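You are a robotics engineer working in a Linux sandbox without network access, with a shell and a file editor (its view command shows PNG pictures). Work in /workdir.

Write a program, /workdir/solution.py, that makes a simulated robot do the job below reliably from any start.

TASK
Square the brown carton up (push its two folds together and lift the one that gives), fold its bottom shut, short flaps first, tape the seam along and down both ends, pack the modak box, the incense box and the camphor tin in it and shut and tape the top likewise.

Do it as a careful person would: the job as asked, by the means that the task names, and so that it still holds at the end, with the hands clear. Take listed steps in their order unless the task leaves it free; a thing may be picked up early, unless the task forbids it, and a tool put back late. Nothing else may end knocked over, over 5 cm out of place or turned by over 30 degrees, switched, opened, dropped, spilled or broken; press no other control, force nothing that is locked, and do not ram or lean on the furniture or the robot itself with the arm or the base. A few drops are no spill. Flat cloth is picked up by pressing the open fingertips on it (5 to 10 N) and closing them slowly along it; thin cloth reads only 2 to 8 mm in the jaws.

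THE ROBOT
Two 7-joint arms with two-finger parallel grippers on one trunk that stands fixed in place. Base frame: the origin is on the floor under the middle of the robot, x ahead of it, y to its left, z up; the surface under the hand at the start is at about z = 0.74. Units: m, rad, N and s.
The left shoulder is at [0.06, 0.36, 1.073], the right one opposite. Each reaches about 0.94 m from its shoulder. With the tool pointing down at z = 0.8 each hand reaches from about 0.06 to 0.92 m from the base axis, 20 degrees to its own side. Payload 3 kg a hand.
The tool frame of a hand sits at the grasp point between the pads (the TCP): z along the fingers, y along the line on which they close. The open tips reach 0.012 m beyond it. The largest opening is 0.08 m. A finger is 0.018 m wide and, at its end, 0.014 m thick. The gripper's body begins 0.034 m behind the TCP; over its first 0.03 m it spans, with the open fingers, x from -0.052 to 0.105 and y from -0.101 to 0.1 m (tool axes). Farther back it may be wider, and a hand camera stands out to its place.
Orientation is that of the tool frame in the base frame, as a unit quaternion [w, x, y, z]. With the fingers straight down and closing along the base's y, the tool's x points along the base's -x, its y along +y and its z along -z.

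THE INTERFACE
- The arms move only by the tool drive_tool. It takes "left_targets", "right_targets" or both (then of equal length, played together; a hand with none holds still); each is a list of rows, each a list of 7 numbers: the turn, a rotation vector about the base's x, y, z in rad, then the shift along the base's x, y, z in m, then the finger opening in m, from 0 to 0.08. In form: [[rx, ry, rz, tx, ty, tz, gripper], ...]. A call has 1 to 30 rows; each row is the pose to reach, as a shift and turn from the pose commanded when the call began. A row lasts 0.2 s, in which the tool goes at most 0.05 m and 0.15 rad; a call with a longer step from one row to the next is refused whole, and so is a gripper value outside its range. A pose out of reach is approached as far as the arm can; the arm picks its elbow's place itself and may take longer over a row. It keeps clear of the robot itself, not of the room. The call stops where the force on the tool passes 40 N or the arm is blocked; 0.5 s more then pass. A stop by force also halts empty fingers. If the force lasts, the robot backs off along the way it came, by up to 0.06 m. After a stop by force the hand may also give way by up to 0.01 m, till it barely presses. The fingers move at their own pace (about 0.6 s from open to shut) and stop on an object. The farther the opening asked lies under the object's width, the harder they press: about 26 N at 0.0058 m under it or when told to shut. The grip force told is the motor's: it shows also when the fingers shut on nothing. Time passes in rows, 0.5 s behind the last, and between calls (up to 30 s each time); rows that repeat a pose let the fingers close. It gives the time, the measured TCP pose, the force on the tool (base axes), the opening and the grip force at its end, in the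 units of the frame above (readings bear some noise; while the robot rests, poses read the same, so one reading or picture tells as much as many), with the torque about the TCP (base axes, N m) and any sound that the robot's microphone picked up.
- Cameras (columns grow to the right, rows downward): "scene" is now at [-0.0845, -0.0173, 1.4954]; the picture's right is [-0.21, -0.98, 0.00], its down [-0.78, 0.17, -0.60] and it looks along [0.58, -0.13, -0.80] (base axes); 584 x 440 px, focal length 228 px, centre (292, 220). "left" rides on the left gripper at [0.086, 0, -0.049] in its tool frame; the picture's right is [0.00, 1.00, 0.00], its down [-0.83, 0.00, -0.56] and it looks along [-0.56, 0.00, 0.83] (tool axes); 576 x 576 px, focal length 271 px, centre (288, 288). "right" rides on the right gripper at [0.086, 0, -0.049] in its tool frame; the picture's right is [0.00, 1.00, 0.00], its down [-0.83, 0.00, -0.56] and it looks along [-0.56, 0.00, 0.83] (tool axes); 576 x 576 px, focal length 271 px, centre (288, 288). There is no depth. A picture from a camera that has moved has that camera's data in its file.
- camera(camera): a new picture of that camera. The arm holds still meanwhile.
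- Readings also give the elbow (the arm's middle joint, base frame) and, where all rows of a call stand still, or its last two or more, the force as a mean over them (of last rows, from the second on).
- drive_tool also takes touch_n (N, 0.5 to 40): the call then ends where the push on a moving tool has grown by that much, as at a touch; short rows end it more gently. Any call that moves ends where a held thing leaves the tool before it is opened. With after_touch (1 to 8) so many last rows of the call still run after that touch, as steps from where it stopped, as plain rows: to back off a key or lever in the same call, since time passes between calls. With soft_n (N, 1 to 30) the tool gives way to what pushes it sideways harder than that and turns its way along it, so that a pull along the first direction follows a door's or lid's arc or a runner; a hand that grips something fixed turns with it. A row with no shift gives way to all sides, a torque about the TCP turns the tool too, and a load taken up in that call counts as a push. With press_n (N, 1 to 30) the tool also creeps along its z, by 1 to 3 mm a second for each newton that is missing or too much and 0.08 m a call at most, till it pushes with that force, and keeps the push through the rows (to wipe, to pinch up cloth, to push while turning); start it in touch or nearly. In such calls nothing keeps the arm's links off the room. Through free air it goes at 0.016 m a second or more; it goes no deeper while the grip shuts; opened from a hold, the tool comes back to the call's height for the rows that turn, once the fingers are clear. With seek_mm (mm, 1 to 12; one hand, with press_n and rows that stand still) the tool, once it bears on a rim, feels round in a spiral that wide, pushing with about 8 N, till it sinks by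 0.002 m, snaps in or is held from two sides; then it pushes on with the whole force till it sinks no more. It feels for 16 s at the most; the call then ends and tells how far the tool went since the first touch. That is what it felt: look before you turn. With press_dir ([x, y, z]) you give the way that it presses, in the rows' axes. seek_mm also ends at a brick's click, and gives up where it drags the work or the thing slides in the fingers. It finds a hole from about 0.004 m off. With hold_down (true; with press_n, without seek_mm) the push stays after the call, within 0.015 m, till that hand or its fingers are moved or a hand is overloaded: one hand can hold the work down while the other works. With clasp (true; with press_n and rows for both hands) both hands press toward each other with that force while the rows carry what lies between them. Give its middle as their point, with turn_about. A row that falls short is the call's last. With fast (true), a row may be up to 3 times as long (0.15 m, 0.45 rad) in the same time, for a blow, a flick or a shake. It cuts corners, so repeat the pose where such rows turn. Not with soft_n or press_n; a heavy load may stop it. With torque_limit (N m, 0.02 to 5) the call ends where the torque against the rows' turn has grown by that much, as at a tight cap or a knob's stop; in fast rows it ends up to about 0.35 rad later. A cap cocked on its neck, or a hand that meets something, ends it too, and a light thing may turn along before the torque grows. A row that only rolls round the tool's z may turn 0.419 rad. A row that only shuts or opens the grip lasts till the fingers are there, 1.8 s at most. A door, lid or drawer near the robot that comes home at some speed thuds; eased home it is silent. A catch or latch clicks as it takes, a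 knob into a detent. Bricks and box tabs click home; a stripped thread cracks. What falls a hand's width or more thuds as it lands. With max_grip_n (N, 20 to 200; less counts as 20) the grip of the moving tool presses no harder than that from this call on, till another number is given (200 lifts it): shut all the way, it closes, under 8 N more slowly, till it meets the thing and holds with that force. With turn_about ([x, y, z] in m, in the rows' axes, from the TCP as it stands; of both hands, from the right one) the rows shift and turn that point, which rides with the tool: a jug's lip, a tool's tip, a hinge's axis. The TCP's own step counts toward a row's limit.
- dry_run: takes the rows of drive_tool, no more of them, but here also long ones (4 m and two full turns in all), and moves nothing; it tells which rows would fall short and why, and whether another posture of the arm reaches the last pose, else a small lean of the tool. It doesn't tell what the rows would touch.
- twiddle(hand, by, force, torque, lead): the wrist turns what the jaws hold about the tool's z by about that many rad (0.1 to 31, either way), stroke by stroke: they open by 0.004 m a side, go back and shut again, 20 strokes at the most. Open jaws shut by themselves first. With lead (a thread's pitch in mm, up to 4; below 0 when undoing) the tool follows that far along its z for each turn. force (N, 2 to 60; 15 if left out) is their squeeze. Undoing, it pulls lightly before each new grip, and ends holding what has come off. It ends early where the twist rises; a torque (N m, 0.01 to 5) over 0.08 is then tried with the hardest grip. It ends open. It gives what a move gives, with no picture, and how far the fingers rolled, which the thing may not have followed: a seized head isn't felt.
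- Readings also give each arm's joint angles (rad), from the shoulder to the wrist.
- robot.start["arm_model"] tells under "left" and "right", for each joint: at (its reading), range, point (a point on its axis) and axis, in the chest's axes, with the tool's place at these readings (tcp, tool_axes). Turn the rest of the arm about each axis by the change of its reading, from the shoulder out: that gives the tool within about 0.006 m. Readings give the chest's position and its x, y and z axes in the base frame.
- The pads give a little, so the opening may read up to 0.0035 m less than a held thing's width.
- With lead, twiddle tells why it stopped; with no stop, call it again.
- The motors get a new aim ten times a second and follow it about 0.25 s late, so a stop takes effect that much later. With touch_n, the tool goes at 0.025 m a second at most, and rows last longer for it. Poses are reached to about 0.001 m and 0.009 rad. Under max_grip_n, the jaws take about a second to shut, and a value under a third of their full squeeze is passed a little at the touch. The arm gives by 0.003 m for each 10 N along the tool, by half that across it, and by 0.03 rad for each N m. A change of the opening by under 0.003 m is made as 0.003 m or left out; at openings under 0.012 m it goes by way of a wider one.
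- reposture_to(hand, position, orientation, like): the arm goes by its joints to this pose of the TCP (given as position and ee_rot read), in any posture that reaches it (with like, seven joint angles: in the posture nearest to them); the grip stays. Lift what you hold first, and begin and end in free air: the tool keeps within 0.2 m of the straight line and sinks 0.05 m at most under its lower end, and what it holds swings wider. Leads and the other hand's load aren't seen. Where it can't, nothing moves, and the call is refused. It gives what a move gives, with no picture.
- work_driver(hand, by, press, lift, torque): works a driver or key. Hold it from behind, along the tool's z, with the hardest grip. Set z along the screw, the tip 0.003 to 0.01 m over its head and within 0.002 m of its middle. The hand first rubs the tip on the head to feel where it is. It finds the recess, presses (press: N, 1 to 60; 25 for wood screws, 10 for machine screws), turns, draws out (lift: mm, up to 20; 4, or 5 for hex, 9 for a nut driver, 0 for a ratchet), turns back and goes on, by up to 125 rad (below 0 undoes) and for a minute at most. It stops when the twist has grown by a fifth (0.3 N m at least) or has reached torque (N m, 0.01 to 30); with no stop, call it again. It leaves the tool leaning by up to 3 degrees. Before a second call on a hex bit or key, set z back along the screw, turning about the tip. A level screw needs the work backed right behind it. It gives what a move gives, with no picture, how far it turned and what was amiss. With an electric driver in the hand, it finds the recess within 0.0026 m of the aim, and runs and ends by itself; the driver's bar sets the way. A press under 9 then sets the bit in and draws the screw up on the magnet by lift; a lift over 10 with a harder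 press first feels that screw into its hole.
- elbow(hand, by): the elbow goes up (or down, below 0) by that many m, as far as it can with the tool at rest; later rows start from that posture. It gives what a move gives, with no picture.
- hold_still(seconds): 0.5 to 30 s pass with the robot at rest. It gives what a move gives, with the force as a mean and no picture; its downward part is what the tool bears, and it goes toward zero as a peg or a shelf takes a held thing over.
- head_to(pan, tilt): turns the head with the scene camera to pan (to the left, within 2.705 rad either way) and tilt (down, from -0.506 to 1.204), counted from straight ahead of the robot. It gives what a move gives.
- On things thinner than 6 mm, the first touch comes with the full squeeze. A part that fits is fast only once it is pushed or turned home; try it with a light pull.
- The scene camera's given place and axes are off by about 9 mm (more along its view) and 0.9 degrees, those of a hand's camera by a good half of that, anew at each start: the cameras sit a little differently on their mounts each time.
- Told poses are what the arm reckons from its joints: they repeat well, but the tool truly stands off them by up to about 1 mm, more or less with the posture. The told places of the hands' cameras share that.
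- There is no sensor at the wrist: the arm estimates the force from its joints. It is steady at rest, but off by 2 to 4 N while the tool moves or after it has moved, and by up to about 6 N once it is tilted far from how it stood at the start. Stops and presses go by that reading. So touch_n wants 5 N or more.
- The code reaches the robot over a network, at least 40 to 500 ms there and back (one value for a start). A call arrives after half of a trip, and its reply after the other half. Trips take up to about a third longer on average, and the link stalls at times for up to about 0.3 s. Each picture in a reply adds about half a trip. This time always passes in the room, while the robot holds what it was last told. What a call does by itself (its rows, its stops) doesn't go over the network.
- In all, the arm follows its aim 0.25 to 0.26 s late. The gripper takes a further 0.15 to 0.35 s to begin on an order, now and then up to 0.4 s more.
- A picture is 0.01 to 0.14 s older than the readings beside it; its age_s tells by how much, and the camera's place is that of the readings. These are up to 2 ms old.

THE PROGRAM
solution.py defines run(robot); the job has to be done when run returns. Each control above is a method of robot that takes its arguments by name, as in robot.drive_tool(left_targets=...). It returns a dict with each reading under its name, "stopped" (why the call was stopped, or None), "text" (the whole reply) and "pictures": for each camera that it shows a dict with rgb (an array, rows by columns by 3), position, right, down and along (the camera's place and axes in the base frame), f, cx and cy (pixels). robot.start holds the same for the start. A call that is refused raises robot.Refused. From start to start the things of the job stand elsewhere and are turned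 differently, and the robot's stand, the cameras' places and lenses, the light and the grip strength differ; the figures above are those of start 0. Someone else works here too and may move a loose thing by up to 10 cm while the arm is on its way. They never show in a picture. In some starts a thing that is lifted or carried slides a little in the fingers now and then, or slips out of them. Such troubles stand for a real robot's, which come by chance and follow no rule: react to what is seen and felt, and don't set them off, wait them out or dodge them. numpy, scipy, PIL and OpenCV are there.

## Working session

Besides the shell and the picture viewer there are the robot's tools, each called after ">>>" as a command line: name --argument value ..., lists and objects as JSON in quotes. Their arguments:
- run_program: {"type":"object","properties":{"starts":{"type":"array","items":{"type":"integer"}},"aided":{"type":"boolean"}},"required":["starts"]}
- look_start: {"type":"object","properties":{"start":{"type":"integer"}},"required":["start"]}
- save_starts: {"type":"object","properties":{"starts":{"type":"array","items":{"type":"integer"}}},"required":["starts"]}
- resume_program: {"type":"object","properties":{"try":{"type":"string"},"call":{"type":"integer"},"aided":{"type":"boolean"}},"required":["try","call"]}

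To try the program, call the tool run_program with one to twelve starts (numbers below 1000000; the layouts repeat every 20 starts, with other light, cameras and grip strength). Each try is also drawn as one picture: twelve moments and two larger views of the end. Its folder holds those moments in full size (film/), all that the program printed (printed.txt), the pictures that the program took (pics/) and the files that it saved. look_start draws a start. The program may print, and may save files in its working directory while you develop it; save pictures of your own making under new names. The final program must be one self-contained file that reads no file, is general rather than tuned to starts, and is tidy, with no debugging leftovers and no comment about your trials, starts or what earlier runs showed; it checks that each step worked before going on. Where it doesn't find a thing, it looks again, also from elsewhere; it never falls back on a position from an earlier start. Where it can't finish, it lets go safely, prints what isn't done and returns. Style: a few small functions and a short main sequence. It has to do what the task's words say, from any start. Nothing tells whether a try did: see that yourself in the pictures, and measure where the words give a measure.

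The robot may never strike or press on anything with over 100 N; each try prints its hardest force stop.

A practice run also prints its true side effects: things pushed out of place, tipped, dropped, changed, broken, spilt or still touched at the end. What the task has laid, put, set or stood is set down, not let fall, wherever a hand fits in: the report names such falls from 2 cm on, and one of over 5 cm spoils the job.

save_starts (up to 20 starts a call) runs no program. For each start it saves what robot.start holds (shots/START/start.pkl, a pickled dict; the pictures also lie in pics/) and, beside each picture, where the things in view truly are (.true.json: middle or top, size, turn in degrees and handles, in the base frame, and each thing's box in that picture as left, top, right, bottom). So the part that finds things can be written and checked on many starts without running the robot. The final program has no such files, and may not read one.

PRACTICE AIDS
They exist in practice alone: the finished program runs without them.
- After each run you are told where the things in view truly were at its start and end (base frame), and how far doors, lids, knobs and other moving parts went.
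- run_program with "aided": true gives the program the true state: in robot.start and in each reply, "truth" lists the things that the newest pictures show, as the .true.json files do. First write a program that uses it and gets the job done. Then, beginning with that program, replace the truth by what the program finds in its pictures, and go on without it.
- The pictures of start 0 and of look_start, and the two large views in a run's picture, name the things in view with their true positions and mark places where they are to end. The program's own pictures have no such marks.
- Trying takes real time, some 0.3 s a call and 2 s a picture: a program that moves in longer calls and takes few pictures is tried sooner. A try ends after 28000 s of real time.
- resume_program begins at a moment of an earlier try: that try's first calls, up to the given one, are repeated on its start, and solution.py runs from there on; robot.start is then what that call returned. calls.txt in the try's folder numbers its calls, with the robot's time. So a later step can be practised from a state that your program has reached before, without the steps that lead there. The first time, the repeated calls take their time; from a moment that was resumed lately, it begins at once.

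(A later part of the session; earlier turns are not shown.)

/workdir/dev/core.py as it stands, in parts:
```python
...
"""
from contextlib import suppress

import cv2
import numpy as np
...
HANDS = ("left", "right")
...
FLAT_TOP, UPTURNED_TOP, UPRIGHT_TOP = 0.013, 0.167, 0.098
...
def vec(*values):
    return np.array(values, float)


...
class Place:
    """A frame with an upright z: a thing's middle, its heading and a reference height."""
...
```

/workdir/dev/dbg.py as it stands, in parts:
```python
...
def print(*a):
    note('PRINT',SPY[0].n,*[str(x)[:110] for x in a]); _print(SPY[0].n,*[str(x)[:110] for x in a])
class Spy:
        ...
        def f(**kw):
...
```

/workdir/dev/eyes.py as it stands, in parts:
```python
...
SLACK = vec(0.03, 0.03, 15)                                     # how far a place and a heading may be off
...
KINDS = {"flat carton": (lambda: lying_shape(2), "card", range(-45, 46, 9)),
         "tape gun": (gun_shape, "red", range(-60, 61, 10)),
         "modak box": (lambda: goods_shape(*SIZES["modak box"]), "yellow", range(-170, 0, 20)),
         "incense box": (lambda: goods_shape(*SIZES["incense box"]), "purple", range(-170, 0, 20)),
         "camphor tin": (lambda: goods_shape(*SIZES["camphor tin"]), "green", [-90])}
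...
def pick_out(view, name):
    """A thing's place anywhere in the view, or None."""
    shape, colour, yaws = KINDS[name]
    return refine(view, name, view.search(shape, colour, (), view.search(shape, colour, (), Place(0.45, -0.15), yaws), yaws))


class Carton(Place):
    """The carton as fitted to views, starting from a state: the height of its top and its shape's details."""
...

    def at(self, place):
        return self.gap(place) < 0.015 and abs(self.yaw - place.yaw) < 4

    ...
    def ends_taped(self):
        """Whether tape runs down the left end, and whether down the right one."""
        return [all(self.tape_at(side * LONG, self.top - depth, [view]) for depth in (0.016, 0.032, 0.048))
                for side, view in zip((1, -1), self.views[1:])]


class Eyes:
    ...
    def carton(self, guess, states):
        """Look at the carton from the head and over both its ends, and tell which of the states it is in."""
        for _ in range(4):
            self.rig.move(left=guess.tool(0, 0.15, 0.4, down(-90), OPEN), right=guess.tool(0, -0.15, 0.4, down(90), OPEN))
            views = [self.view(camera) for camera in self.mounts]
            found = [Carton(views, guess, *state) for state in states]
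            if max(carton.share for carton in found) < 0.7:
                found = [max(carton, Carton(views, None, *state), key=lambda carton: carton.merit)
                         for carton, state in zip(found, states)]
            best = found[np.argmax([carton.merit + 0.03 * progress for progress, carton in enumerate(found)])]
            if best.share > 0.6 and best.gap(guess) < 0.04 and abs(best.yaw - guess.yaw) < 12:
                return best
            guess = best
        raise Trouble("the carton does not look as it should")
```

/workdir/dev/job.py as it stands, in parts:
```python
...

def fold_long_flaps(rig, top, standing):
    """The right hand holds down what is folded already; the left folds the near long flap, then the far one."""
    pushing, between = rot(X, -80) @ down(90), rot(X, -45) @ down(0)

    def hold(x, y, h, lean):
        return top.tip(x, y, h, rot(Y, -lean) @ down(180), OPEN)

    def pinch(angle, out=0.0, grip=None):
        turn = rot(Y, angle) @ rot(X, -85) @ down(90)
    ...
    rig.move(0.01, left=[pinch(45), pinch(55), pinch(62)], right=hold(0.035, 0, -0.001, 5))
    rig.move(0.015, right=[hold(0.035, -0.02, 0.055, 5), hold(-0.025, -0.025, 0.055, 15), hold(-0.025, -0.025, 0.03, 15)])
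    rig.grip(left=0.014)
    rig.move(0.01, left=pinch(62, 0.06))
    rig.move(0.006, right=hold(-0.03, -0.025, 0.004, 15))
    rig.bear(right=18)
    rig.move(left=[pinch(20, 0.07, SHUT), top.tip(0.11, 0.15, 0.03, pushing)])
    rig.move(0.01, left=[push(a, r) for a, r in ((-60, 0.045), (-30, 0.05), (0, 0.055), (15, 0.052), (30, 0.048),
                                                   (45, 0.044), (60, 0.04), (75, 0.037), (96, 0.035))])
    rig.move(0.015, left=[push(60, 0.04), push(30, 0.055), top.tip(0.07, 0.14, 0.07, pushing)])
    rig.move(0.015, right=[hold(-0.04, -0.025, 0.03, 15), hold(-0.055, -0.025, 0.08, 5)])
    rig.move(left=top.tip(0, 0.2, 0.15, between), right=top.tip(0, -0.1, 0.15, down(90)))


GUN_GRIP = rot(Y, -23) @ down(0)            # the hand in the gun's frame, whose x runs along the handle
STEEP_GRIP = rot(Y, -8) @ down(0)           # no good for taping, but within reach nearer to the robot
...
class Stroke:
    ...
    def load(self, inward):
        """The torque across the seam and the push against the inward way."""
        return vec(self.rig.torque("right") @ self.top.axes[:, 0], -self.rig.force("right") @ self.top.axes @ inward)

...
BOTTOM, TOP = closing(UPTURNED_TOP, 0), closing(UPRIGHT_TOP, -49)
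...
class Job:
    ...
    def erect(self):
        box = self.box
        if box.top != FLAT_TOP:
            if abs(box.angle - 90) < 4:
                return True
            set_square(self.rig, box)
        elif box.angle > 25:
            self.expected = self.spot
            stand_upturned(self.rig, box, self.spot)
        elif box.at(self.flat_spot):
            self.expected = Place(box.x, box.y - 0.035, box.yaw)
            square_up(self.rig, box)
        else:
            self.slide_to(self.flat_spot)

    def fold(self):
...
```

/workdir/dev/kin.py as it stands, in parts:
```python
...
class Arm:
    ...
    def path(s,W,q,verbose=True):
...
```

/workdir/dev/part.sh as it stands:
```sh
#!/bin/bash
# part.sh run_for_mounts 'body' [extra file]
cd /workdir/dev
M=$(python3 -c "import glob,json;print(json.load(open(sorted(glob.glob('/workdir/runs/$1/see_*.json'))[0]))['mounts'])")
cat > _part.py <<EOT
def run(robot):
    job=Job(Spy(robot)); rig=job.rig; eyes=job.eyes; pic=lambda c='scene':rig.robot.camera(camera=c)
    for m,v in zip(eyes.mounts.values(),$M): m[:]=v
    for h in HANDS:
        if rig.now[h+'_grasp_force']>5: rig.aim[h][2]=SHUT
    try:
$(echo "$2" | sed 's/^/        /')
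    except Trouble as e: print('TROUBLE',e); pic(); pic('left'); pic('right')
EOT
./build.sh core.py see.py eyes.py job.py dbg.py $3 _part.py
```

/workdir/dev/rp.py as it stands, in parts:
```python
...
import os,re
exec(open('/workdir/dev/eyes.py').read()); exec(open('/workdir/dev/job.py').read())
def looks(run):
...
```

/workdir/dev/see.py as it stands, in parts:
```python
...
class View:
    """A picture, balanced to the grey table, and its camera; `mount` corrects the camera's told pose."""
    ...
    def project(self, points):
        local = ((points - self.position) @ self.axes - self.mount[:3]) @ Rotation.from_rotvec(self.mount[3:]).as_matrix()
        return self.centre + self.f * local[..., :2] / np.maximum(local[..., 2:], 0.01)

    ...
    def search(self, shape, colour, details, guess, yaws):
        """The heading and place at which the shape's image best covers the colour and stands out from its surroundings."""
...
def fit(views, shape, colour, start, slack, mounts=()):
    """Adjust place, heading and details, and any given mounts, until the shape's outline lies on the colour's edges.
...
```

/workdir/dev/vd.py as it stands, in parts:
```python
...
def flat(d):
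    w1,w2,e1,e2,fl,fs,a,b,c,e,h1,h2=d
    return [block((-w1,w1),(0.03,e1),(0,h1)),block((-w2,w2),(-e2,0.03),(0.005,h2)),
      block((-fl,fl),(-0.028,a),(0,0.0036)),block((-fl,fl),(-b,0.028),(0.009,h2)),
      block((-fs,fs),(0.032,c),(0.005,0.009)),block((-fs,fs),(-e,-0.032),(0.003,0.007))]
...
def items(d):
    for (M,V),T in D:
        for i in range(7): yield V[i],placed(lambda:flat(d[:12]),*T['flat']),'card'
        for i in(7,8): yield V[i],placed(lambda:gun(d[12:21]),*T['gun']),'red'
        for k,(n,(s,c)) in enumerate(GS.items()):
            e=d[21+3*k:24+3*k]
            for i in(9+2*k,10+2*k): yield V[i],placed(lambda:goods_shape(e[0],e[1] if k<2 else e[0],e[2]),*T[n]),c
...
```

View /workdir/pics/a.png

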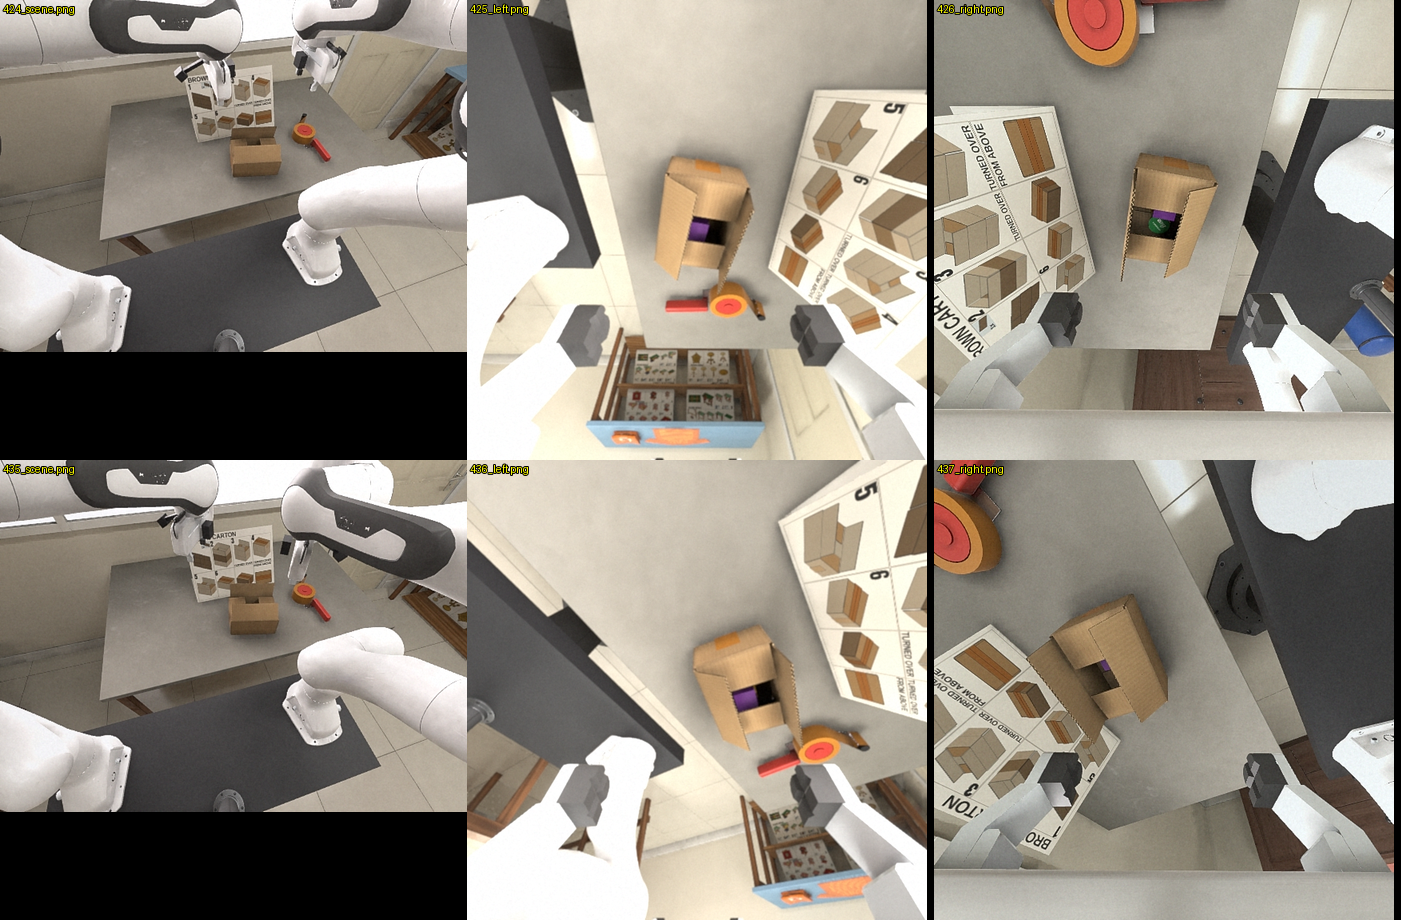

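```bash
cd /workdir/dev; cat > off.py <<'E'
"""offline helpers on the pictures of a run"""
import sys,glob,json,os,numpy as np
from PIL import Image
exec(''.join(open('/workdir/dev/'+f).read()+'\n' for f in 'core.py see.py eyes.py job.py'.split()))
def picture(f):
    d=json.load(open(f[:-4]+'.json')); d['rgb']=np.array(Image.open(f).convert('RGB')); return d
def pics(run): return [f for f in sorted(glob.glob(f'/workdir/runs/{run}/pics/*.png')) if not os.path.basename(f).startswith('000')]
def cam(f): return f[:-4].split('_')[-1]
def mounts(run):
    J=sorted(glob.glob(f'/workdir/runs/{run}/see_*.json'))
    if J: return dict(zip(('scene',*HANDS),map(np.array,json.load(open(J[0]))['mounts'])))
    M={c:np.zeros(6) for c in('scene',*HANDS)}; F=pics(run); k=next(i for i in range(20) if [cam(f) for f in F[i:i+7]]==['scene']+['left']*3+['right']*3)
    V=[View(picture(f),M[cam(f)]) for f in F[k:k+7]]; flat=pick_out(V[0],'flat carton')
    slack=np.concatenate([SLACK,*(s*vec(.009,.009,.018,.016,.016,.016) for s in(1,.55,.55))])
    fit(V,*KINDS['flat carton'][:2],vec(flat.x,flat.y,flat.yaw),slack,list(M.values()))
    json.dump(dict(mounts=[m.tolist() for m in M.values()]),open(f'/workdir/runs/{run}/see_000.json','w')); return M
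def triples(run):
    F=pics(run); return [F[i:i+3] for i in range(len(F)-2) if [cam(f) for f in F[i:i+3]]==['scene','left','right']]
if __name__=='__main__':
    for r in sys.argv[1:]: print(r,{k:v.round(3).tolist() for k,v in mounts(r).items()})
E
python3 off.py 081_start109 081_start108 081_start107 081_start105 081_start104 081_start101 | cut -c1-200
./part.sh 081_start109 'job.box=job.expected=eyes.carton(Place(.47,-.235),TOP[:4]); job.fold(); job.let_go(); eyes.carton(job.expected,TOP[:4])'
```

```text
081_start109 {'scene': [-0.003, -0.006, 0.003, -0.007, 0.017, -0.011], 'left': [-0.0, 0.004, 0.006, -0.002, -0.001, 0.003], 'right': [-0.0, 0.002, -0.006, -0.001, -0.0, -0.002]}
081_start108 {'scene': [0.002, -0.003, 0.007, -0.017, -0.01, 0.008], 'left': [-0.0, 0.002, 0.002, 0.013, 0.002, 0.008], 'right': [0.001, -0.002, 0.009, -0.003, 0.001, 0.008]}
081_start107 {'scene': [-0.006, -0.005, 0.016, -0.007, 0.01, 0.013], 'left': [0.0, -0.002, 0.009, 0.006, -0.009, 0.021], 'right': [0.004, 0.002, -0.002, -0.002, -0.008, 0.013]}
081_start105 {'scene': [0.003, -0.006, 0.007, -0.01, 0.012, 0.022], 'left': [0.003, 0.003, -0.002, 0.008, 0.001, 0.015], 'right': [-0.002, -0.008, 0.0, -0.006, -0.004, 0.011]}
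081_start104 {'scene': [-0.001, -0.006, -0.01, -0.004, -0.001, 0.011], 'left': [0.003, 0.005, -0.013, 0.013, -0.003, 0.005], 'right': [-0.003, -0.0, -0.006, -0.003, 0.001, 0.01]}
081_start101 {'scene': [0.002, -0.006, 0.01, -0.023, -0.004, -0.003], 'left': [0.001, 0.002, -0.006, 0.005, -0.001, 0.004], 'right': [0.001, -0.002, -0.001, 0.001, 0.006, 0.001]}
```

>>> resume_program --try "081_start109" --call 359 --aided true

```text
start 109: the program ran to its end; ended at 727 s after 32 calls; force stops 1, the hardest at 42 N; side effects: none; picture: runs/082_start109/film.png
truly, at the start (base frame, m): brown carton middle [0.453, -0.222, 0.742], turned -81.0 degrees; modak box middle [0.379, 0.038, 0.76], turned -89.0 degrees; brown carton inside top [0.411, -0.229, 0.813], turned -81.0 degrees; incense box middle [0.484, -0.028, 0.755], turned -101.0 degrees; camphor tin middle [0.568, -0.008, 0.757], turned -62.0 degrees; brown carton back wall middle [0.474, -0.361, 0.751], turned to 178.0 degrees (shut 90.0, open 0.0); red tape gun middle [0.471, -0.564, 0.769], turned 2.0 degrees; brown carton back bottom flap middle [0.391, -0.373, 0.751], turned to 0.0 degrees (shut 90.0, open 0.0); brown carton back top flap middle [0.557, -0.348, 0.751], turned to 0.0 degrees (shut 90.0, open 0.0); brown carton front bottom flap middle [0.37, -0.235, 0.742], turned to 0.0 degrees (shut 90.0, open 0.0); brown carton left wall middle [0.448, -0.193, 0.748], turned to 2.0 degrees (shut 90.0, open 0.0); brown carton front top flap middle [0.536, -0.21, 0.742], turned to 0.0 degrees (shut 90.0, open 0.0); brown carton left bottom flap middle [0.369, -0.204, 0.748], turned to 0.0 degrees (shut 90.0, open 0.0); carton leaflet middle [0.751, -0.266, 0.873], turned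 -89.0 degrees; brown carton left top flap middle [0.527, -0.181, 0.748], turned to 0.0 degrees (shut 90.0, open 0.0)
truly, at the end (base frame, m): 
truly, parts that move: brown carton back wall turns from 90 (shut) to 0 (open) degrees: 178 at the start, 45 to 178 on the way, 91.2 at the end; brown carton back bottom flap turns from 90 (shut) to 0 (open) degrees: 0 at the start, -10.2 to 90.3 on the way, 90 at the end; brown carton back top flap turns from 90 (shut) to 0 (open) degrees: 0 at the start, -94.8 to 12.9 on the way, -47.2 at the end; brown carton front bottom flap turns from 90 (shut) to 0 (open) degrees: 0 at the start, -0.5 to 90.3 on the way, 90 at the end; brown carton left wall turns from 90 (shut) to 0 (open) degrees: 2 at the start, 2 to 135 on the way, 88.8 at the end; brown carton front top flap turns from 90 (shut) to 0 (open) degrees: 0 at the start, -99.4 to 12.9 on the way, -49.6 at the end; brown carton left bottom flap turns from 90 (shut) to 0 (open) degrees: 0 at the start, -7.3 to 107.4 on the way, 89.7 at the end; brown carton left top flap turns from 90 (shut) to 0 (open) degrees: 0 at the start, -1.6 to 0.8 on the way, 0.8 at the end
```

```bash
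cd /workdir/runs/082_start109; cut -c1-260 log.txt | grep -v "^   q" | head -50; cat calls.txt | tail -5
```

```text
   . [1] l [ 0.47  -0.085  1.139] F[-2. -1. -1.] T0.07 w0.0796 r [ 0.47  -0.384  1.14 ] F[ 1. -2. -0.] T0.42 w0.0798  
   . [5] l [ 0.455 -0.134  1.14 ] F[-1.  1. -2.] T-0.02 w0.0796 r [ 0.457 -0.434  1.14 ] F[ 1. -1.  0.] T0.19 w0.0798  
  box 8 0.456 -0.284 0.5 top0.098 a91 [-50. -52.  53.  54.]  q 87 94 74 54 75 94 76 56 
   . [9] l [ 0.345 -0.147  0.87 ] F[-4. -1. -0.] T-0.13 w0.0496 r [ 0.485 -0.284  0.959] F[-0. -2.  0.] T0.34 w0.0798  
   . [10] l [ 0.345 -0.197  0.871] F[-3.  0. -1.] T-0.23 w0.0496 r [ 0.485 -0.283  0.842] F[-0. -1.  8.] T0.38 w0.0800  
   . [11] l [ 0.346 -0.197  0.872] F[-2. -1.  1.] T-0.33 w0.0026 r [ 0.485 -0.283  0.842] F[ 1. -1.  7.] T0.37 w0.0800  
   . [12] l [ 0.414 -0.197  0.881] F[ 0. -4.  6.] T-0.20 w0.0028 r [ 0.485 -0.283  0.841] F[-2. -1.  7.] T0.38 w0.0800  
   . [13] l [ 0.429 -0.197  0.863] F[-1. -1.  6.] T-0.03 w0.0026 r [ 0.49  -0.283  0.849] F[ 0. -1.  5.] T0.18 w0.0798  
   . [14] l [ 0.428 -0.197  0.862] F[-3. -1.  4.] T-0.15 w0.0026 r [ 0.429 -0.309  0.88 ] F[ 0. -4.  6.] T0.42 w0.0796  
   . [15] l [ 0.427 -0.197  0.861] F[-3. -1.  1.] T-0.03 w0.0136 r [ 0.429 -0.309  0.879] F[ 1. -3.  6.] T0.38 w0.0796  
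   . [16] l [ 0.427 -0.136  0.861] F[-5. -1.  0.] T-0.10 w0.0136 r [ 0.429 -0.309  0.879] F[ 1. -3.  5.] T0.38 w0.0796  
   . [17] l [ 0.426 -0.136  0.861] F[-5. -0.  1.] T-0.05 w0.0136 r [ 0.425 -0.308  0.855] F[2. 0. 8.] T0.16 w0.0798  
   . [18] l [ 0.426 -0.136  0.861] F[-5. -0.  1.] T-0.05 w0.0136 r [ 0.424 -0.308  0.853] F[ 3.  1. 22.] T0.15 w0.0798  
   . [19] l [ 0.426 -0.136  0.861] F[-5. -0.  1.] T-0.06 w0.0136 r [ 0.424 -0.308  0.854] F[ 3. -2. 16.] T0.22 w0.0798  
   . [20] l [ 0.565 -0.122  0.869] F[-5. -3. -1.] T-0.23 w0.0000 r [ 0.424 -0.308  0.854] F[ 3. -1. 17.] T0.21 w0.0798  
   . [21] l [ 0.49  -0.2    0.851] F[-2. -2.  8.] T0.16 w0.0000 r [ 0.424 -0.308  0.853] F[ 3. -1. 16.] T0.21 w0.0798  
   . [22] l [ 0.525 -0.133  0.91 ] F[-4. -3. -1.] T-0.25 w0.0000 r [ 0.424 -0.308  0.853] F[ 2. -1. 17.] T0.21 w0.0798  
   . [23] l [ 0.525 -0.133  0.91 ] F[-4. -3. -2.] T-0.24 w0.0000 r [ 0.4   -0.309  0.928] F[ 0. -1.  0.] T0.26 w0.0798  
   . [24] l [ 0.454 -0.077  0.996] F[-3. -2. -2.] T-0.04 w0.0000 r [ 0.457 -0.384  0.999] F[ 1. -0.  0.] T0.10 w0.0798  
fold_long 8-24 F8/22 r(0.08, 4)
   . [25] l [ 0.454 -0.077  0.996] F[-3. -2. -2.] T-0.04 w0.0140 r [ 0.457 -0.384  0.999] F[ 1. -0. -0.] T0.09 w0.0798  
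   . [26] l [ 0.455 -0.076  1.049] F[-5. -2. -1.] T-0.07 w0.0140 r [ 0.457 -0.384  1.05 ] F[ 3. -2.  0.] T0.23 w0.0798  
   . [29] l [ 0.455 -0.135  1.14 ] F[-1.  1. -1.] T-0.03 w0.0796 r [ 0.458 -0.434  1.14 ] F[ 1. -2.  0.] T0.26 w0.0798  
  box 32 0.448 -0.294 0.8 top0.098 a91 [51. 39. 89. 89.]  q 35 41 68 96 
387 723.3 s reposture_to
388 726.0 s drive_tool
389 726.2 s camera
390 726.6 s camera
391 726.9 s camera
```

```bash
cd /workdir/dev; cat > o1.py <<'E'
from off import *
run=sys.argv[1]; M=mounts(run); T=triples(run)
for t in T[int(sys.argv[2]):int(sys.argv[3])]:
    V=[View(picture(f),M[cam(f)]) for f in t]
    a,b=(vec(*picture(f)['position']) for f in t[1:]); c=(a+b)/2; g=Place(c[0],c[1],np.degrees(np.arctan2(*(a-b)[1::-1]))-90)
    print(t[0][-13:],'guess %.3f %.3f %.0f'%(g.x,g.y,g.yaw))
    for st in eval(sys.argv[4]):
        for gg in (g,None):
            c=Carton(V,gg,*st); print('   ',st[2:],'%.3f %.3f %.1f'%(c.x,c.y,c.yaw),c.folds.round(0),'%.2f'%c.share,end=' |')
        print()
E
python3 o1.py 081_start109 -12 -7 'TOP[:4]+[(UPRIGHT_TOP,0,50,0,88,88)]'
```

```text
362_scene.png guess 0.457 -0.282 1
    (-49, -49, 0, 0) 0.455 -0.282 0.9 [-49. -52.   1.   3.] 0.92 |    (-49, -49, 0, 0) 0.455 -0.282 0.9 [-49. -52.   1.   3.] 0.92 |
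    (-49, -49, 53, 53) 0.455 -0.282 0.9 [-49. -53.  53.  53.] 0.77 |    (-49, -49, 53, 53) 0.455 -0.282 0.9 [-49. -53.  53.  53.] 0.77 |
    (50, -49, 88, 88) 0.456 -0.282 0.9 [ 10. -51.  88.  88.] 0.60 |    (50, -49, 88, 88) 0.456 -0.282 0.9 [ 10. -51.  88.  88.] 0.60 |
    (50, 50, 88, 88) 0.456 -0.282 1.2 [10. 13. 88. 88.] 0.36 |    (50, 50, 88, 88) 0.624 -0.285 -0.4 [17. 60. 87. 89.] 0.24 |
    (50, 0, 88, 88) 0.456 -0.282 1.2 [10. 13. 88. 88.] 0.41 |    (50, 0, 88, 88) 0.598 -0.320 62.0 [74. -5. 88. 87.] 0.17 |
388_scene.png guess 0.455 -0.281 1
    (-49, -49, 0, 0) 0.455 -0.282 0.9 [-49. -53.   1.   3.] 0.92 |    (-49, -49, 0, 0) 0.455 -0.282 0.9 [-49. -53.   1.   3.] 0.93 |
    (-49, -49, 53, 53) 0.455 -0.282 0.8 [-49. -53.  53.  53.] 0.77 |    (-49, -49, 53, 53) 0.455 -0.282 0.8 [-49. -53.  53.  53.] 0.77 |
    (50, -49, 88, 88) 0.456 -0.282 0.9 [ 10. -51.  88.  88.] 0.59 |    (50, -49, 88, 88) 0.456 -0.282 0.9 [ 10. -51.  88.  88.] 0.59 |
    (50, 50, 88, 88) 0.455 -0.282 1.2 [10.  9. 88. 88.] 0.37 |    (50, 50, 88, 88) 0.624 -0.281 -0.2 [17. 59. 88. 90.] 0.24 |
    (50, 0, 88, 88) 0.456 -0.282 1.2 [11. 13. 88. 88.] 0.38 |    (50, 0, 88, 88) 0.590 -0.320 62.2 [54. -6. 88. 88.] 0.16 |
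400_scene.png guess 0.455 -0.282 1
    (-49, -49, 0, 0) 0.455 -0.278 0.5 [-49. -52.  -2. -15.] 0.76 |    (-49, -49, 0, 0) 0.455 -0.278 0.5 [-49. -52.  -2.   1.] 0.76 |
    (-49, -49, 53, 53) 0.455 -0.278 0.5 [-49. -53.  54.  54.] 0.94 |    (-49, -49, 53, 53) 0.455 -0.278 0.5 [-49. -53.  54.  54.] 0.94 |
    (50, -49, 88, 88) 0.456 -0.278 0.6 [ 89. -51.  90. 123.] 0.74 |    (50, -49, 88, 88) 0.456 -0.278 0.6 [ 89. -51.  90. 122.] 0.74 |
    (50, 50, 88, 88) 0.455 -0.277 1.4 [ 89.  90. 112. 116.] 0.53 |    (50, 50, 88, 88) 0.624 -0.283 -0.9 [16. 58. 91. 90.] 0.23 |
    (50, 0, 88, 88) 0.456 -0.278 0.6 [ 89. -51.  90. 123.] 0.74 |    (50, 0, 88, 88) 0.456 -0.278 0.6 [ 89. -51.  90. 122.] 0.74 |
424_scene.png guess 0.455 -0.277 1
    (-49, -49, 0, 0) 0.454 -0.283 -11.0 [-50. -48.  26.  21.] 0.38 |    (-49, -49, 0, 0) 0.456 -0.284 -11.1 [-50.   9.  25.  29.] 0.64 |
    (-49, -49, 53, 53) 0.454 -0.284 -10.9 [-45. -48.  52.  54.] 0.46 |    (-49, -49, 53, 53) 0.455 -0.284 -11.3 [-48.   9.  52.  53.] 0.68 |
    (50, -49, 88, 88) 0.454 -0.284 -11.3 [ 49. -48.  90.  90.] 0.72 |    (50, -49, 88, 88) 0.454 -0.283 -11.4 [48.  8. 90. 90.] 0.95 |
    (50, 50, 88, 88) 0.454 -0.283 -11.3 [ 49. -95.  90.  90.] 0.75 |    (50, 50, 88, 88) 0.454 -0.283 -11.4 [ 48.  90. 121.  90.] 0.79 |
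    (50, 0, 88, 88) 0.454 -0.284 -11.4 [48.  8. 90. 90.] 0.95 |    (50, 0, 88, 88) 0.454 -0.283 -11.4 [48.  8. 90. 90.] 0.95 |
435_scene.png guess 0.405 -0.200 -33
    (-49, -49, 0, 0) 0.451 -0.194 -49.8 [-49. -43.  -1.  12.] 0.09 |    (-49, -49, 0, 0) 0.465 -0.280 -12.7 [-49.  -5.  36.  23.] 0.62 |
    (-49, -49, 53, 53) 0.408 -0.242 -51.2 [-39. -47.  53.  53.] 0.24 |    (-49, -49, 53, 53) 0.465 -0.279 -12.8 [-49.  -5.  53.  52.] 0.65 |
    (50, -49, 88, 88) 0.407 -0.242 -52.0 [ 56. -45.  89.  88.] 0.25 |    (50, -49, 88, 88) 0.465 -0.280 -12.9 [50. -5. 88. 89.] 0.91 |
    (50, 50, 88, 88) 0.441 -0.210 -33.3 [50. 56. 88. 88.] 0.24 |    (50, 50, 88, 88) 0.465 -0.279 -13.0 [50. 92. 89. 90.] 0.70 |
    (50, 0, 88, 88) 0.397 -0.188 -13.5 [ 50. -47.  88.  88.] 0.07 |    (50, 0, 88, 88) 0.465 -0.280 -12.9 [50. -5. 88. 89.] 0.91 |
```

```bash
cd /workdir/dev; python3 - <<'E'
import glob,re
import numpy as np
for L in sorted(glob.glob('/workdir/runs/077*/log.txt'))+sorted(glob.glob('/workdir/runs/070*/log.txt'))+sorted(glob.glob('/workdir/runs/068*/log.txt')):
    t=[l for l in open(L) if l.startswith(('  box','fold_long'))]; out=[]
    for i,l in enumerate(t):
        if l.startswith('fold_long') and i+1<len(t):
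            try:
                a,b=[np.array(x.split()[2:5],float) for x in (t[i-1],t[i+1])]
                out.append('%s (%.2f %.2f) d %3.0f %3.0f %5.1f %s'%(t[i-1].split()[5][3:],a[0],a[1],*((b-a)*[1e3,1e3,1]),re.search(r'\[(.*?)\]',t[i+1])[1]))
            except Exception as e: out.append('?')
    print(L[14:25],' | '.join(out))
E
```

```text
077_start50 0.167 (0.46 -0.18) d -10  -8  -2.9 52. 44. 88. 88. | 0.098 (0.46 -0.17) d  -4  -5  -4.1 52. 42. 88. 88.
077_start55 0.167 (0.47 -0.15) d  -9  -7  -0.3 53. 44. 89. 88. | 0.098 (0.46 -0.15) d  -6  -1  -0.5 51. 41. 79. 80.
077_start58 0.167 (0.45 -0.20) d -10  11  -0.1 52. 42. 89. 88. | 0.098 (0.44 -0.19) d  -6  -1  -1.6 52. 40. 89. 78.
077_start59 0.167 (0.46 -0.15) d  -8  -9  -0.2 53. 45. 89. 84. | 0.098 (0.46 -0.13) d  -8  -9  -0.7 50. 40. 90. 89.
077_start60 0.167 (0.46 -0.28) d  -3  -2   0.1 54. 44. 89. 88. | 0.098 (0.46 -0.27) d  -3   2  -0.7 50. 39. 89. 90.
077_start61 0.167 (0.46 -0.12) d  -3  -8  -0.1 53. 44. 89. 88. | 0.098 (0.46 -0.12) d  -6  -1  -0.2 52. 41. 79. 89.
077_start62 0.167 (0.46 -0.28) d  -1  -8  -1.6 52. 45. 89. 88. | 0.098 (0.45 -0.27) d  -5  -2  -1.2 51. 40. 89. 89.
077_start63 0.167 (0.46 -0.17) d  -5 -10  -0.7 53. 45. 82. 82. | 0.098 (0.46 -0.16) d  -4 -10  -1.5 51. 42. 80. 84.
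077_start64 0.167 (0.44 -0.23) d  -7  20   5.3 48. 42. 89. 88. | 0.098 (0.44 -0.22) d  -4   1  -0.5 52. 40. 89. 89.
077_start65 0.167 (0.45 -0.13) d  -3  10  -0.7 53. 44. 88. 88. | 0.098 (0.45 -0.12) d  -8 -10   0.1 51. 41. 89. 89.
070_start50 0.167 (0.46 -0.18) d   3  16   0.6 53. 43. 89. 88. | 0.098 (0.46 -0.17) d  -5  -1  -1.2 48. 42. 89. 87.
070_start51 0.167 (0.46 -0.21) d  -5  -3  -0.5 53. 45. 84. 84. | 0.098 (0.46 -0.20) d  -6  -1   0.1 51. 42. 89. 89.
070_start52 0.167 (0.52 -0.12) d -10  -8  -2.1 53. 45. 88. 88.
070_start53 0.167 (0.44 -0.15) d -10 -10  -2.5 52. 44. 87. 87. | 0.098 (0.44 -0.13) d  -4  -6  -4.9 51. 42. 86. 85.
070_start54 0.167 (0.45 -0.15) d  -6 -11  -1.1 51. 45. 88. 89. | 0.098 (0.45 -0.13) d  -2  -1  -3.0 49. 42. 88. 89.
070_start55 0.167 (0.47 -0.15) d  -4  -8  -0.8 53. 43. 89. 88. | 0.098 (0.46 -0.15) d  -7 -10  -0.6 51. 40. 89. 89.
070_start56 0.167 (0.46 -0.18) d -11  -6  -1.6 53. 45. 83. 83. | 0.098 (0.47 -0.17) d  -6   0  -0.4 51. 41. 89. 89.
070_start57 0.167 (0.47 -0.12) d  -5  -8  -1.2 52. 45. 89. 88. | 0.098 (0.46 -0.12) d  -6  -8  -1.3 51. 40. 89. 89.
070_start58 0.167 (0.45 -0.21) d -12 -10   0.0 53. 44. 88. 88. | 0.098 (0.44 -0.19) d  -7 -10  -0.6 51. 40. 89. 78.
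070_start59 0.167 (0.46 -0.15) d  -5  -3  -1.0 53. 45. 89. 88.
068_start40 0.167 (0.47 -0.28) d  -7  -9  -2.1 53. 45. 88. 82. | 0.098 (0.46 -0.28) d  -6   0  -0.8 51. 41. 86. 86.
068_start41 0.167 (0.47 -0.13) d -10  -7  -0.2 53. 45. 89. 88. | 0.098 (0.46 -0.12) d  -5  -3  -0.8 51. 41. 89. 88.
068_start42 0.167 (0.47 -0.27) d  -7  -3  -0.5 53. 42. 89. 88. | 0.098 (0.46 -0.26) d  -4  -4  -3.9 52. 39. 88. 89.
068_start43 0.167 (0.47 -0.16) d  -5  -8  -1.4 53. 45. 89. 88. | 0.098 (0.46 -0.15) d  -8 -10  -0.1 51. 41. 87. 89.
068_start44 0.167 (0.44 -0.23) d  -8  -9  -1.3 53. 44. 86. 86. | 0.098 (0.44 -0.22) d  -3  -1  -2.0 50. 41. 89. 89.
068_start45 0.167 (0.46 -0.13) d  -3  -8  -1.1 53. 44. 88. 88. | 0.098 (0.46 -0.12) d  -4  -5  -4.3 51. 41. 88. 89.
068_start46 0.167 (0.45 -0.12) d  -4  -7  -0.3 53. 45. 88. 86. | 0.098 (0.44 -0.12) d  -9  -5   0.7 51. 42. 84. 86.
068_start47 0.167 (0.47 -0.23) d  -8   0  -0.7 53. 46. 89. 88. | 0.098 (0.46 -0.23) d  -6 -11  -0.5 51. 41. 89. 89.
068_start48 0.167 (0.44 -0.13) d   0  16   1.2 52. 44. 89. 82. | 0.098 (0.44 -0.12) d  -6  -1  -0.4 51. 41. 83. 89.
068_start49 0.167 (0.46 -0.29) d  -9  -9  -0.4 53. 44. 89. 88. | 0.098 (0.46 -0.28) d  -7 -10   0.0 52. 41. 86. 89.
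```

```bash
cd /workdir/dev; cat > jd.py <<'E'
"""montage for judging: per run the packed carton (left camera), and the last look (both ends)"""
from off import *
from PIL import ImageDraw
rows=[]
for run in sys.argv[1:]:
    T=triples(run); F=pics(run); idx={f:i for i,f in enumerate(F)}
    packed=[t for t in T if cam(F[idx[t[0]]-1])=='left' and cam(F[idx[t[0]]-2])=='left'][-1]
    ims=[]
    for f,box in((packed[0],None),(packed[2],(208,170,368,380)),(T[-1][1],(208,170,368,380)),(T[-1][2],(208,170,368,380))):
        p=picture(f)
        if box is None:
            a,b=(vec(*picture(x)['position']) for x in packed[1:]); c=(a+b)/2; c[2]=.8; u,v=View(p,np.zeros(6)).project(c); box=(int(u-40),int(v-52),int(u+40),int(v+53))
        ims.append(Image.fromarray(p['rgb']).crop(box).resize((200,262),Image.LANCZOS))
    im=Image.fromarray(np.hstack(ims)); ImageDraw.Draw(im).text((3,3),run,fill=(255,255,0),stroke_width=1,stroke_fill=(0,0,0)); rows.append(np.array(im))
if len(rows)%2: rows.append(rows[0]*0)
Image.fromarray(np.vstack([np.hstack(rows[i:i+2]) for i in range(0,len(rows),2)])).save('/workdir/pics/a.png')
E
python3 jd.py 081_start10{0,1,2,3,4,5,6,7,8}
```

```text
(no output)
```

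View /workdir/pics/a.png

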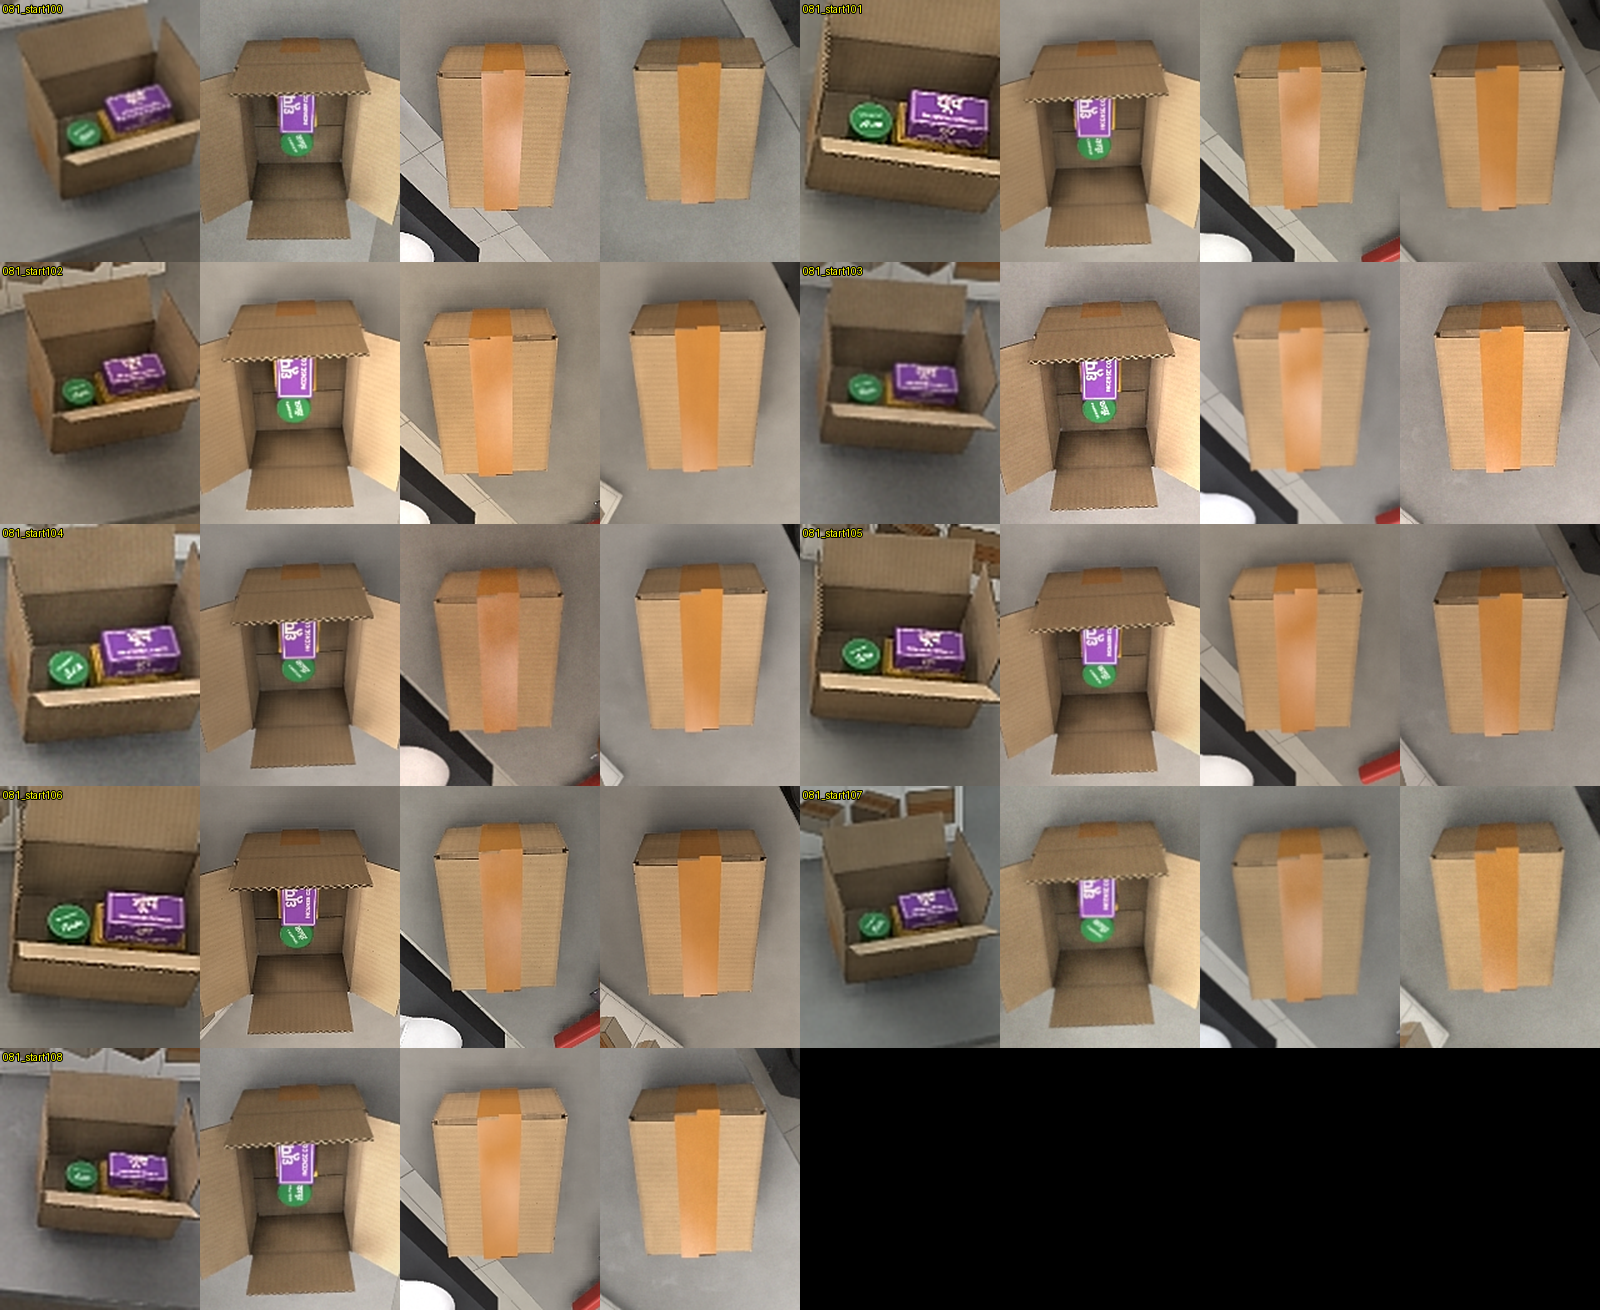

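```bash
cd /workdir/dev; nproc; cat > o2.py <<'E'
from off import *
from itertools import product
from multiprocessing import Pool
cv2.setNumThreads(1)
def one(run):
    M=mounts(run); T=triples(run); out=[]
    for J in sorted(glob.glob(f'/workdir/runs/{run}/see_*.json')):
        d=json.load(open(J))
        if d.get('top',FLAT_TOP)==FLAT_TOP: continue
        n=int(J[-8:-5]); ts=[t for t in T if np.allclose(json.load(open(t[1][:-4]+'.json'))['position'],d['pos'][1],atol=2e-4)]
        if not ts: continue
        t=min(ts,key=lambda t:abs(int(os.path.basename(t[0])[:3])-n*1.06))
        V=[View(picture(f),M[cam(f)]) for f in t]; c=Carton(V,Place(*d['place']),d['top'],d['angle']-90,*d['folds']); gains=[]
        for flap,angle in product((0,1),(-49,0,50)):
            if abs(c.folds[flap]-angle)<20: continue
            folds=c.folds.copy(); folds[flap]=angle; o=Carton(V,c,c.top,c.angle-90,*folds)
            if np.abs(o.folds-c.folds)[:2].max()>15: gains.append((round(o.share-c.share,3),o.folds.round(0).tolist()))
        out.append((run,n,c.top,round(c.share,2),c.folds.round(0).tolist(),max(gains,default=(-1,0))))
    return out
if __name__=='__main__':
    runs=[os.path.basename(r) for p in('068','070','077') for r in sorted(glob.glob(f'/workdir/runs/{p}_*'))]
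    with Pool(os.cpu_count()) as p: R=sum(p.map(one,runs,1),[])
    json.dump(R,open('o2.json','w'),default=float); print(len(R),'share pct',np.percentile([r[3] for r in R],[0,1,5,25,50]))
    for r in sorted(R,key=lambda r:-r[5][0])[:25]: print(r)
E
OMP_NUM_THREADS=1 timeout 570 python3 o2.py | sed 's/np.float64//g'
```

```text
2
497 share pct [0.26 0.75 0.84 0.9  0.93]
('070_start55', 240, 0.167, (0.26), [78.0, 86.0, 87.0, 89.0], ((0.546), [119.0, 85.0, 79.0, 80.0]))
('077_start65', 221, 0.167, (0.83), [82.0, 88.0, 84.0, 73.0], ((0.019), [82.0, 66.0, 83.0, 65.0]))
('068_start49', 236, 0.167, (0.87), [82.0, 87.0, 89.0, 89.0], ((0.004), [82.0, 68.0, 90.0, 89.0]))
('070_start53', 222, 0.167, (0.85), [88.0, 86.0, 89.0, 85.0], ((0.004), [89.0, 66.0, 88.0, 85.0]))
('068_start45', 315, 0.167, (0.84), [83.0, 86.0, 84.0, 89.0], ((0.003), [83.0, 61.0, 84.0, 88.0]))
('077_start62', 233, 0.167, (0.87), [83.0, 87.0, 74.0, 80.0], ((0.003), [83.0, 66.0, 66.0, 79.0]))
('070_start56', 215, 0.167, (0.88), [83.0, 86.0, 84.0, 83.0], ((0.001), [83.0, 56.0, 83.0, 84.0]))
('068_start40', 217, 0.167, (0.87), [83.0, 85.0, 81.0, 81.0], ((-0.001), [83.0, 53.0, 81.0, 81.0]))
('068_start48', 214, 0.167, (0.91), [84.0, 85.0, 81.0, 81.0], ((-0.001), [85.0, 63.0, 81.0, 81.0]))
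('068_start41', 215, 0.167, (0.87), [83.0, 88.0, 82.0, 82.0], ((-0.003), [84.0, 58.0, 82.0, 82.0]))
('070_start51', 215, 0.167, (0.91), [83.0, 85.0, 81.0, 82.0], ((-0.01), [83.0, 63.0, 81.0, 82.0]))
('070_start54', 221, 0.167, (0.86), [88.0, 84.0, 88.0, 88.0], ((-0.01), [60.0, 84.0, 84.0, 88.0]))
('070_start50', 217, 0.167, (0.84), [87.0, 84.0, 90.0, 87.0], ((-0.015), [64.0, 84.0, 90.0, 87.0]))
('070_start59', 339, 0.167, (0.89), [87.0, 84.0, 91.0, 83.0], ((-0.016), [87.0, 65.0, 91.0, 83.0]))
('077_start58', 223, 0.167, (0.84), [88.0, 85.0, 86.0, 83.0], ((-0.017), [65.0, 85.0, 86.0, 83.0]))
('070_start58', 224, 0.167, (0.85), [88.0, 85.0, 87.0, 88.0], ((-0.022), [63.0, 85.0, 85.0, 87.0]))
('068_start47', 220, 0.167, (0.87), [82.0, 86.0, 85.0, 88.0], ((-0.024), [63.0, 86.0, 85.0, 87.0]))
('077_start64', 254, 0.167, (0.88), [86.0, 87.0, 83.0, 91.0], ((-0.025), [62.0, 87.0, 83.0, 91.0]))
('068_start44', 132, 0.167, (0.74), [53.0, 44.0, 86.0, 85.0], ((-0.027), [15.0, 45.0, 83.0, 84.0]))
('068_start44', 215, 0.167, (0.83), [86.0, 88.0, 82.0, 86.0], ((-0.029), [36.0, 88.0, 82.0, 86.0]))
('068_start43', 219, 0.167, (0.85), [83.0, 88.0, 68.0, 81.0], ((-0.03), [39.0, 88.0, 66.0, 81.0]))
('077_start60', 245, 0.167, (0.89), [83.0, 81.0, 91.0, 82.0], ((-0.031), [83.0, 49.0, 91.0, 82.0]))
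('068_start46', 223, 0.167, (0.84), [82.0, 84.0, 83.0, 88.0], ((-0.034), [82.0, 49.0, 82.0, 88.0]))
('077_start63', 220, 0.167, (0.87), [83.0, 88.0, 64.0, 79.0], ((-0.034), [40.0, 88.0, 63.0, 78.0]))
('070_start59', 255, 0.167, (0.92), [89.0, 90.0, 91.0, 91.0], ((-0.047), [17.0, 90.0, 92.0, 91.0]))
```

```bash
cd /workdir/dev; python3 - <<'E'
def edit(f,*pairs):
    s=open(f).read()
    for a,b in pairs:
        assert s.count(a)==1,(f,a)
        s=s.replace(a,b)
    open(f,'w').write(s)
edit('core.py',("from contextlib import suppress\n","from contextlib import suppress\nfrom itertools import product\n"))
edit('eyes.py',
('''    def at(self, place):
''','''    def refitted(self):
        """The fit only finds angles near those it starts from, so a middling one is tried with the long flaps elsewhere."""
        best = self
        for flap, angle in product(range(len(self.folds[:2])), (-49, 0, 50)):
            if best.share < 0.9:
                other = Carton(self.views, best, self.top, best.angle - 90, *best.folds[:flap], angle, *best.folds[flap + 1:])
                best = other if other.share > best.share + 0.05 else best
        return best

    def at(self, place):
'''),
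('''for progress, carton in enumerate(found)])]
''','''for progress, carton in enumerate(found)])].refitted()
'''))
edit('job.py',
('''        box = self.box
        left, right = box.ends_taped()
''','''        if not self.fold():
            return False
        box = self.box
        left, right = box.ends_taped()
'''))
E
cat > o3.py <<'E'
from off import *
run='081_start109'; M=mounts(run); T=triples(run)
for t in T[-9:-6]:
    V=[View(picture(f),M[cam(f)]) for f in t]
    for st in TOP[1:]:
        c=Carton(V,None,*st); d=c.refitted(); print(t[0][-13:],c.folds.round(0),'%.2f'%c.share,d.folds.round(0),'%.2f'%d.share)
E
python3 o3.py
cat > x2.py <<'E'
import inspect as _i
_src=open('/workdir/dev/job.py').read() if False else None
E
python3 - <<'E'
s=open('/workdir/dev/job.py').read(); a=s.index('def fold_long_flaps'); b=s.index('GUN_GRIP =')
f=s[a:b].replace('fold_long_flaps','half_fold').replace(", (60, 0.04), (75, 0.037), (96, 0.035))",", (62, 0.04))")
open('/workdir/dev/x2.py','w').write(f)
E
./part.sh 081_start109 'job.box=job.expected=eyes.carton(Place(.455,-.28),TOP[:4]); half_fold(rig,job.box.raised(.098),job.box.folds[0]); job.let_go(); job.box=job.expected=eyes.carton(job.expected,TOP[3:]); job.taping_spot=Place(.405,-.2,-33); job.gun_spot=job.gun_home=Place(.46,-.6,2); job.complete(job.tape,TOP[3:])' x2.py
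```

```text
424_scene.png [-48.   9.  52.  53.] 0.68 [48.  8. 65. 72.] 0.95
424_scene.png [48.  8. 90. 90.] 0.95 [48.  8. 90. 90.] 0.95
424_scene.png [ 48.  90. 121.  90.] 0.79 [ 48.   8. 121.  92.] 0.95
424_scene.png [90. 90. 93. 92.] 0.73 [ 48.   8. 121.  97.] 0.95
435_scene.png [-49.  -5.  53.  52.] 0.65 [50. -5. 54. 57.] 0.91
435_scene.png [50. -5. 88. 89.] 0.91 [50. -5. 88. 89.] 0.91
435_scene.png [50. 92. 89. 90.] 0.70 [50. -5. 89. 91.] 0.91
435_scene.png [50. 92. 90. 92.] 0.70 [50. -5. 91. 93.] 0.91
439_scene.png [-50.  -5.  53.  53.] 0.65 [49. -6. 58. 58.] 0.93
439_scene.png [49. -6. 89. 90.] 0.93 [49. -6. 89. 90.] 0.93
439_scene.png [49. 90. 90. 90.] 0.72 [49. -6. 91. 92.] 0.92
439_scene.png [89. 90. 92. 92.] 0.66 [49. -6. 94. 96.] 0.93
```

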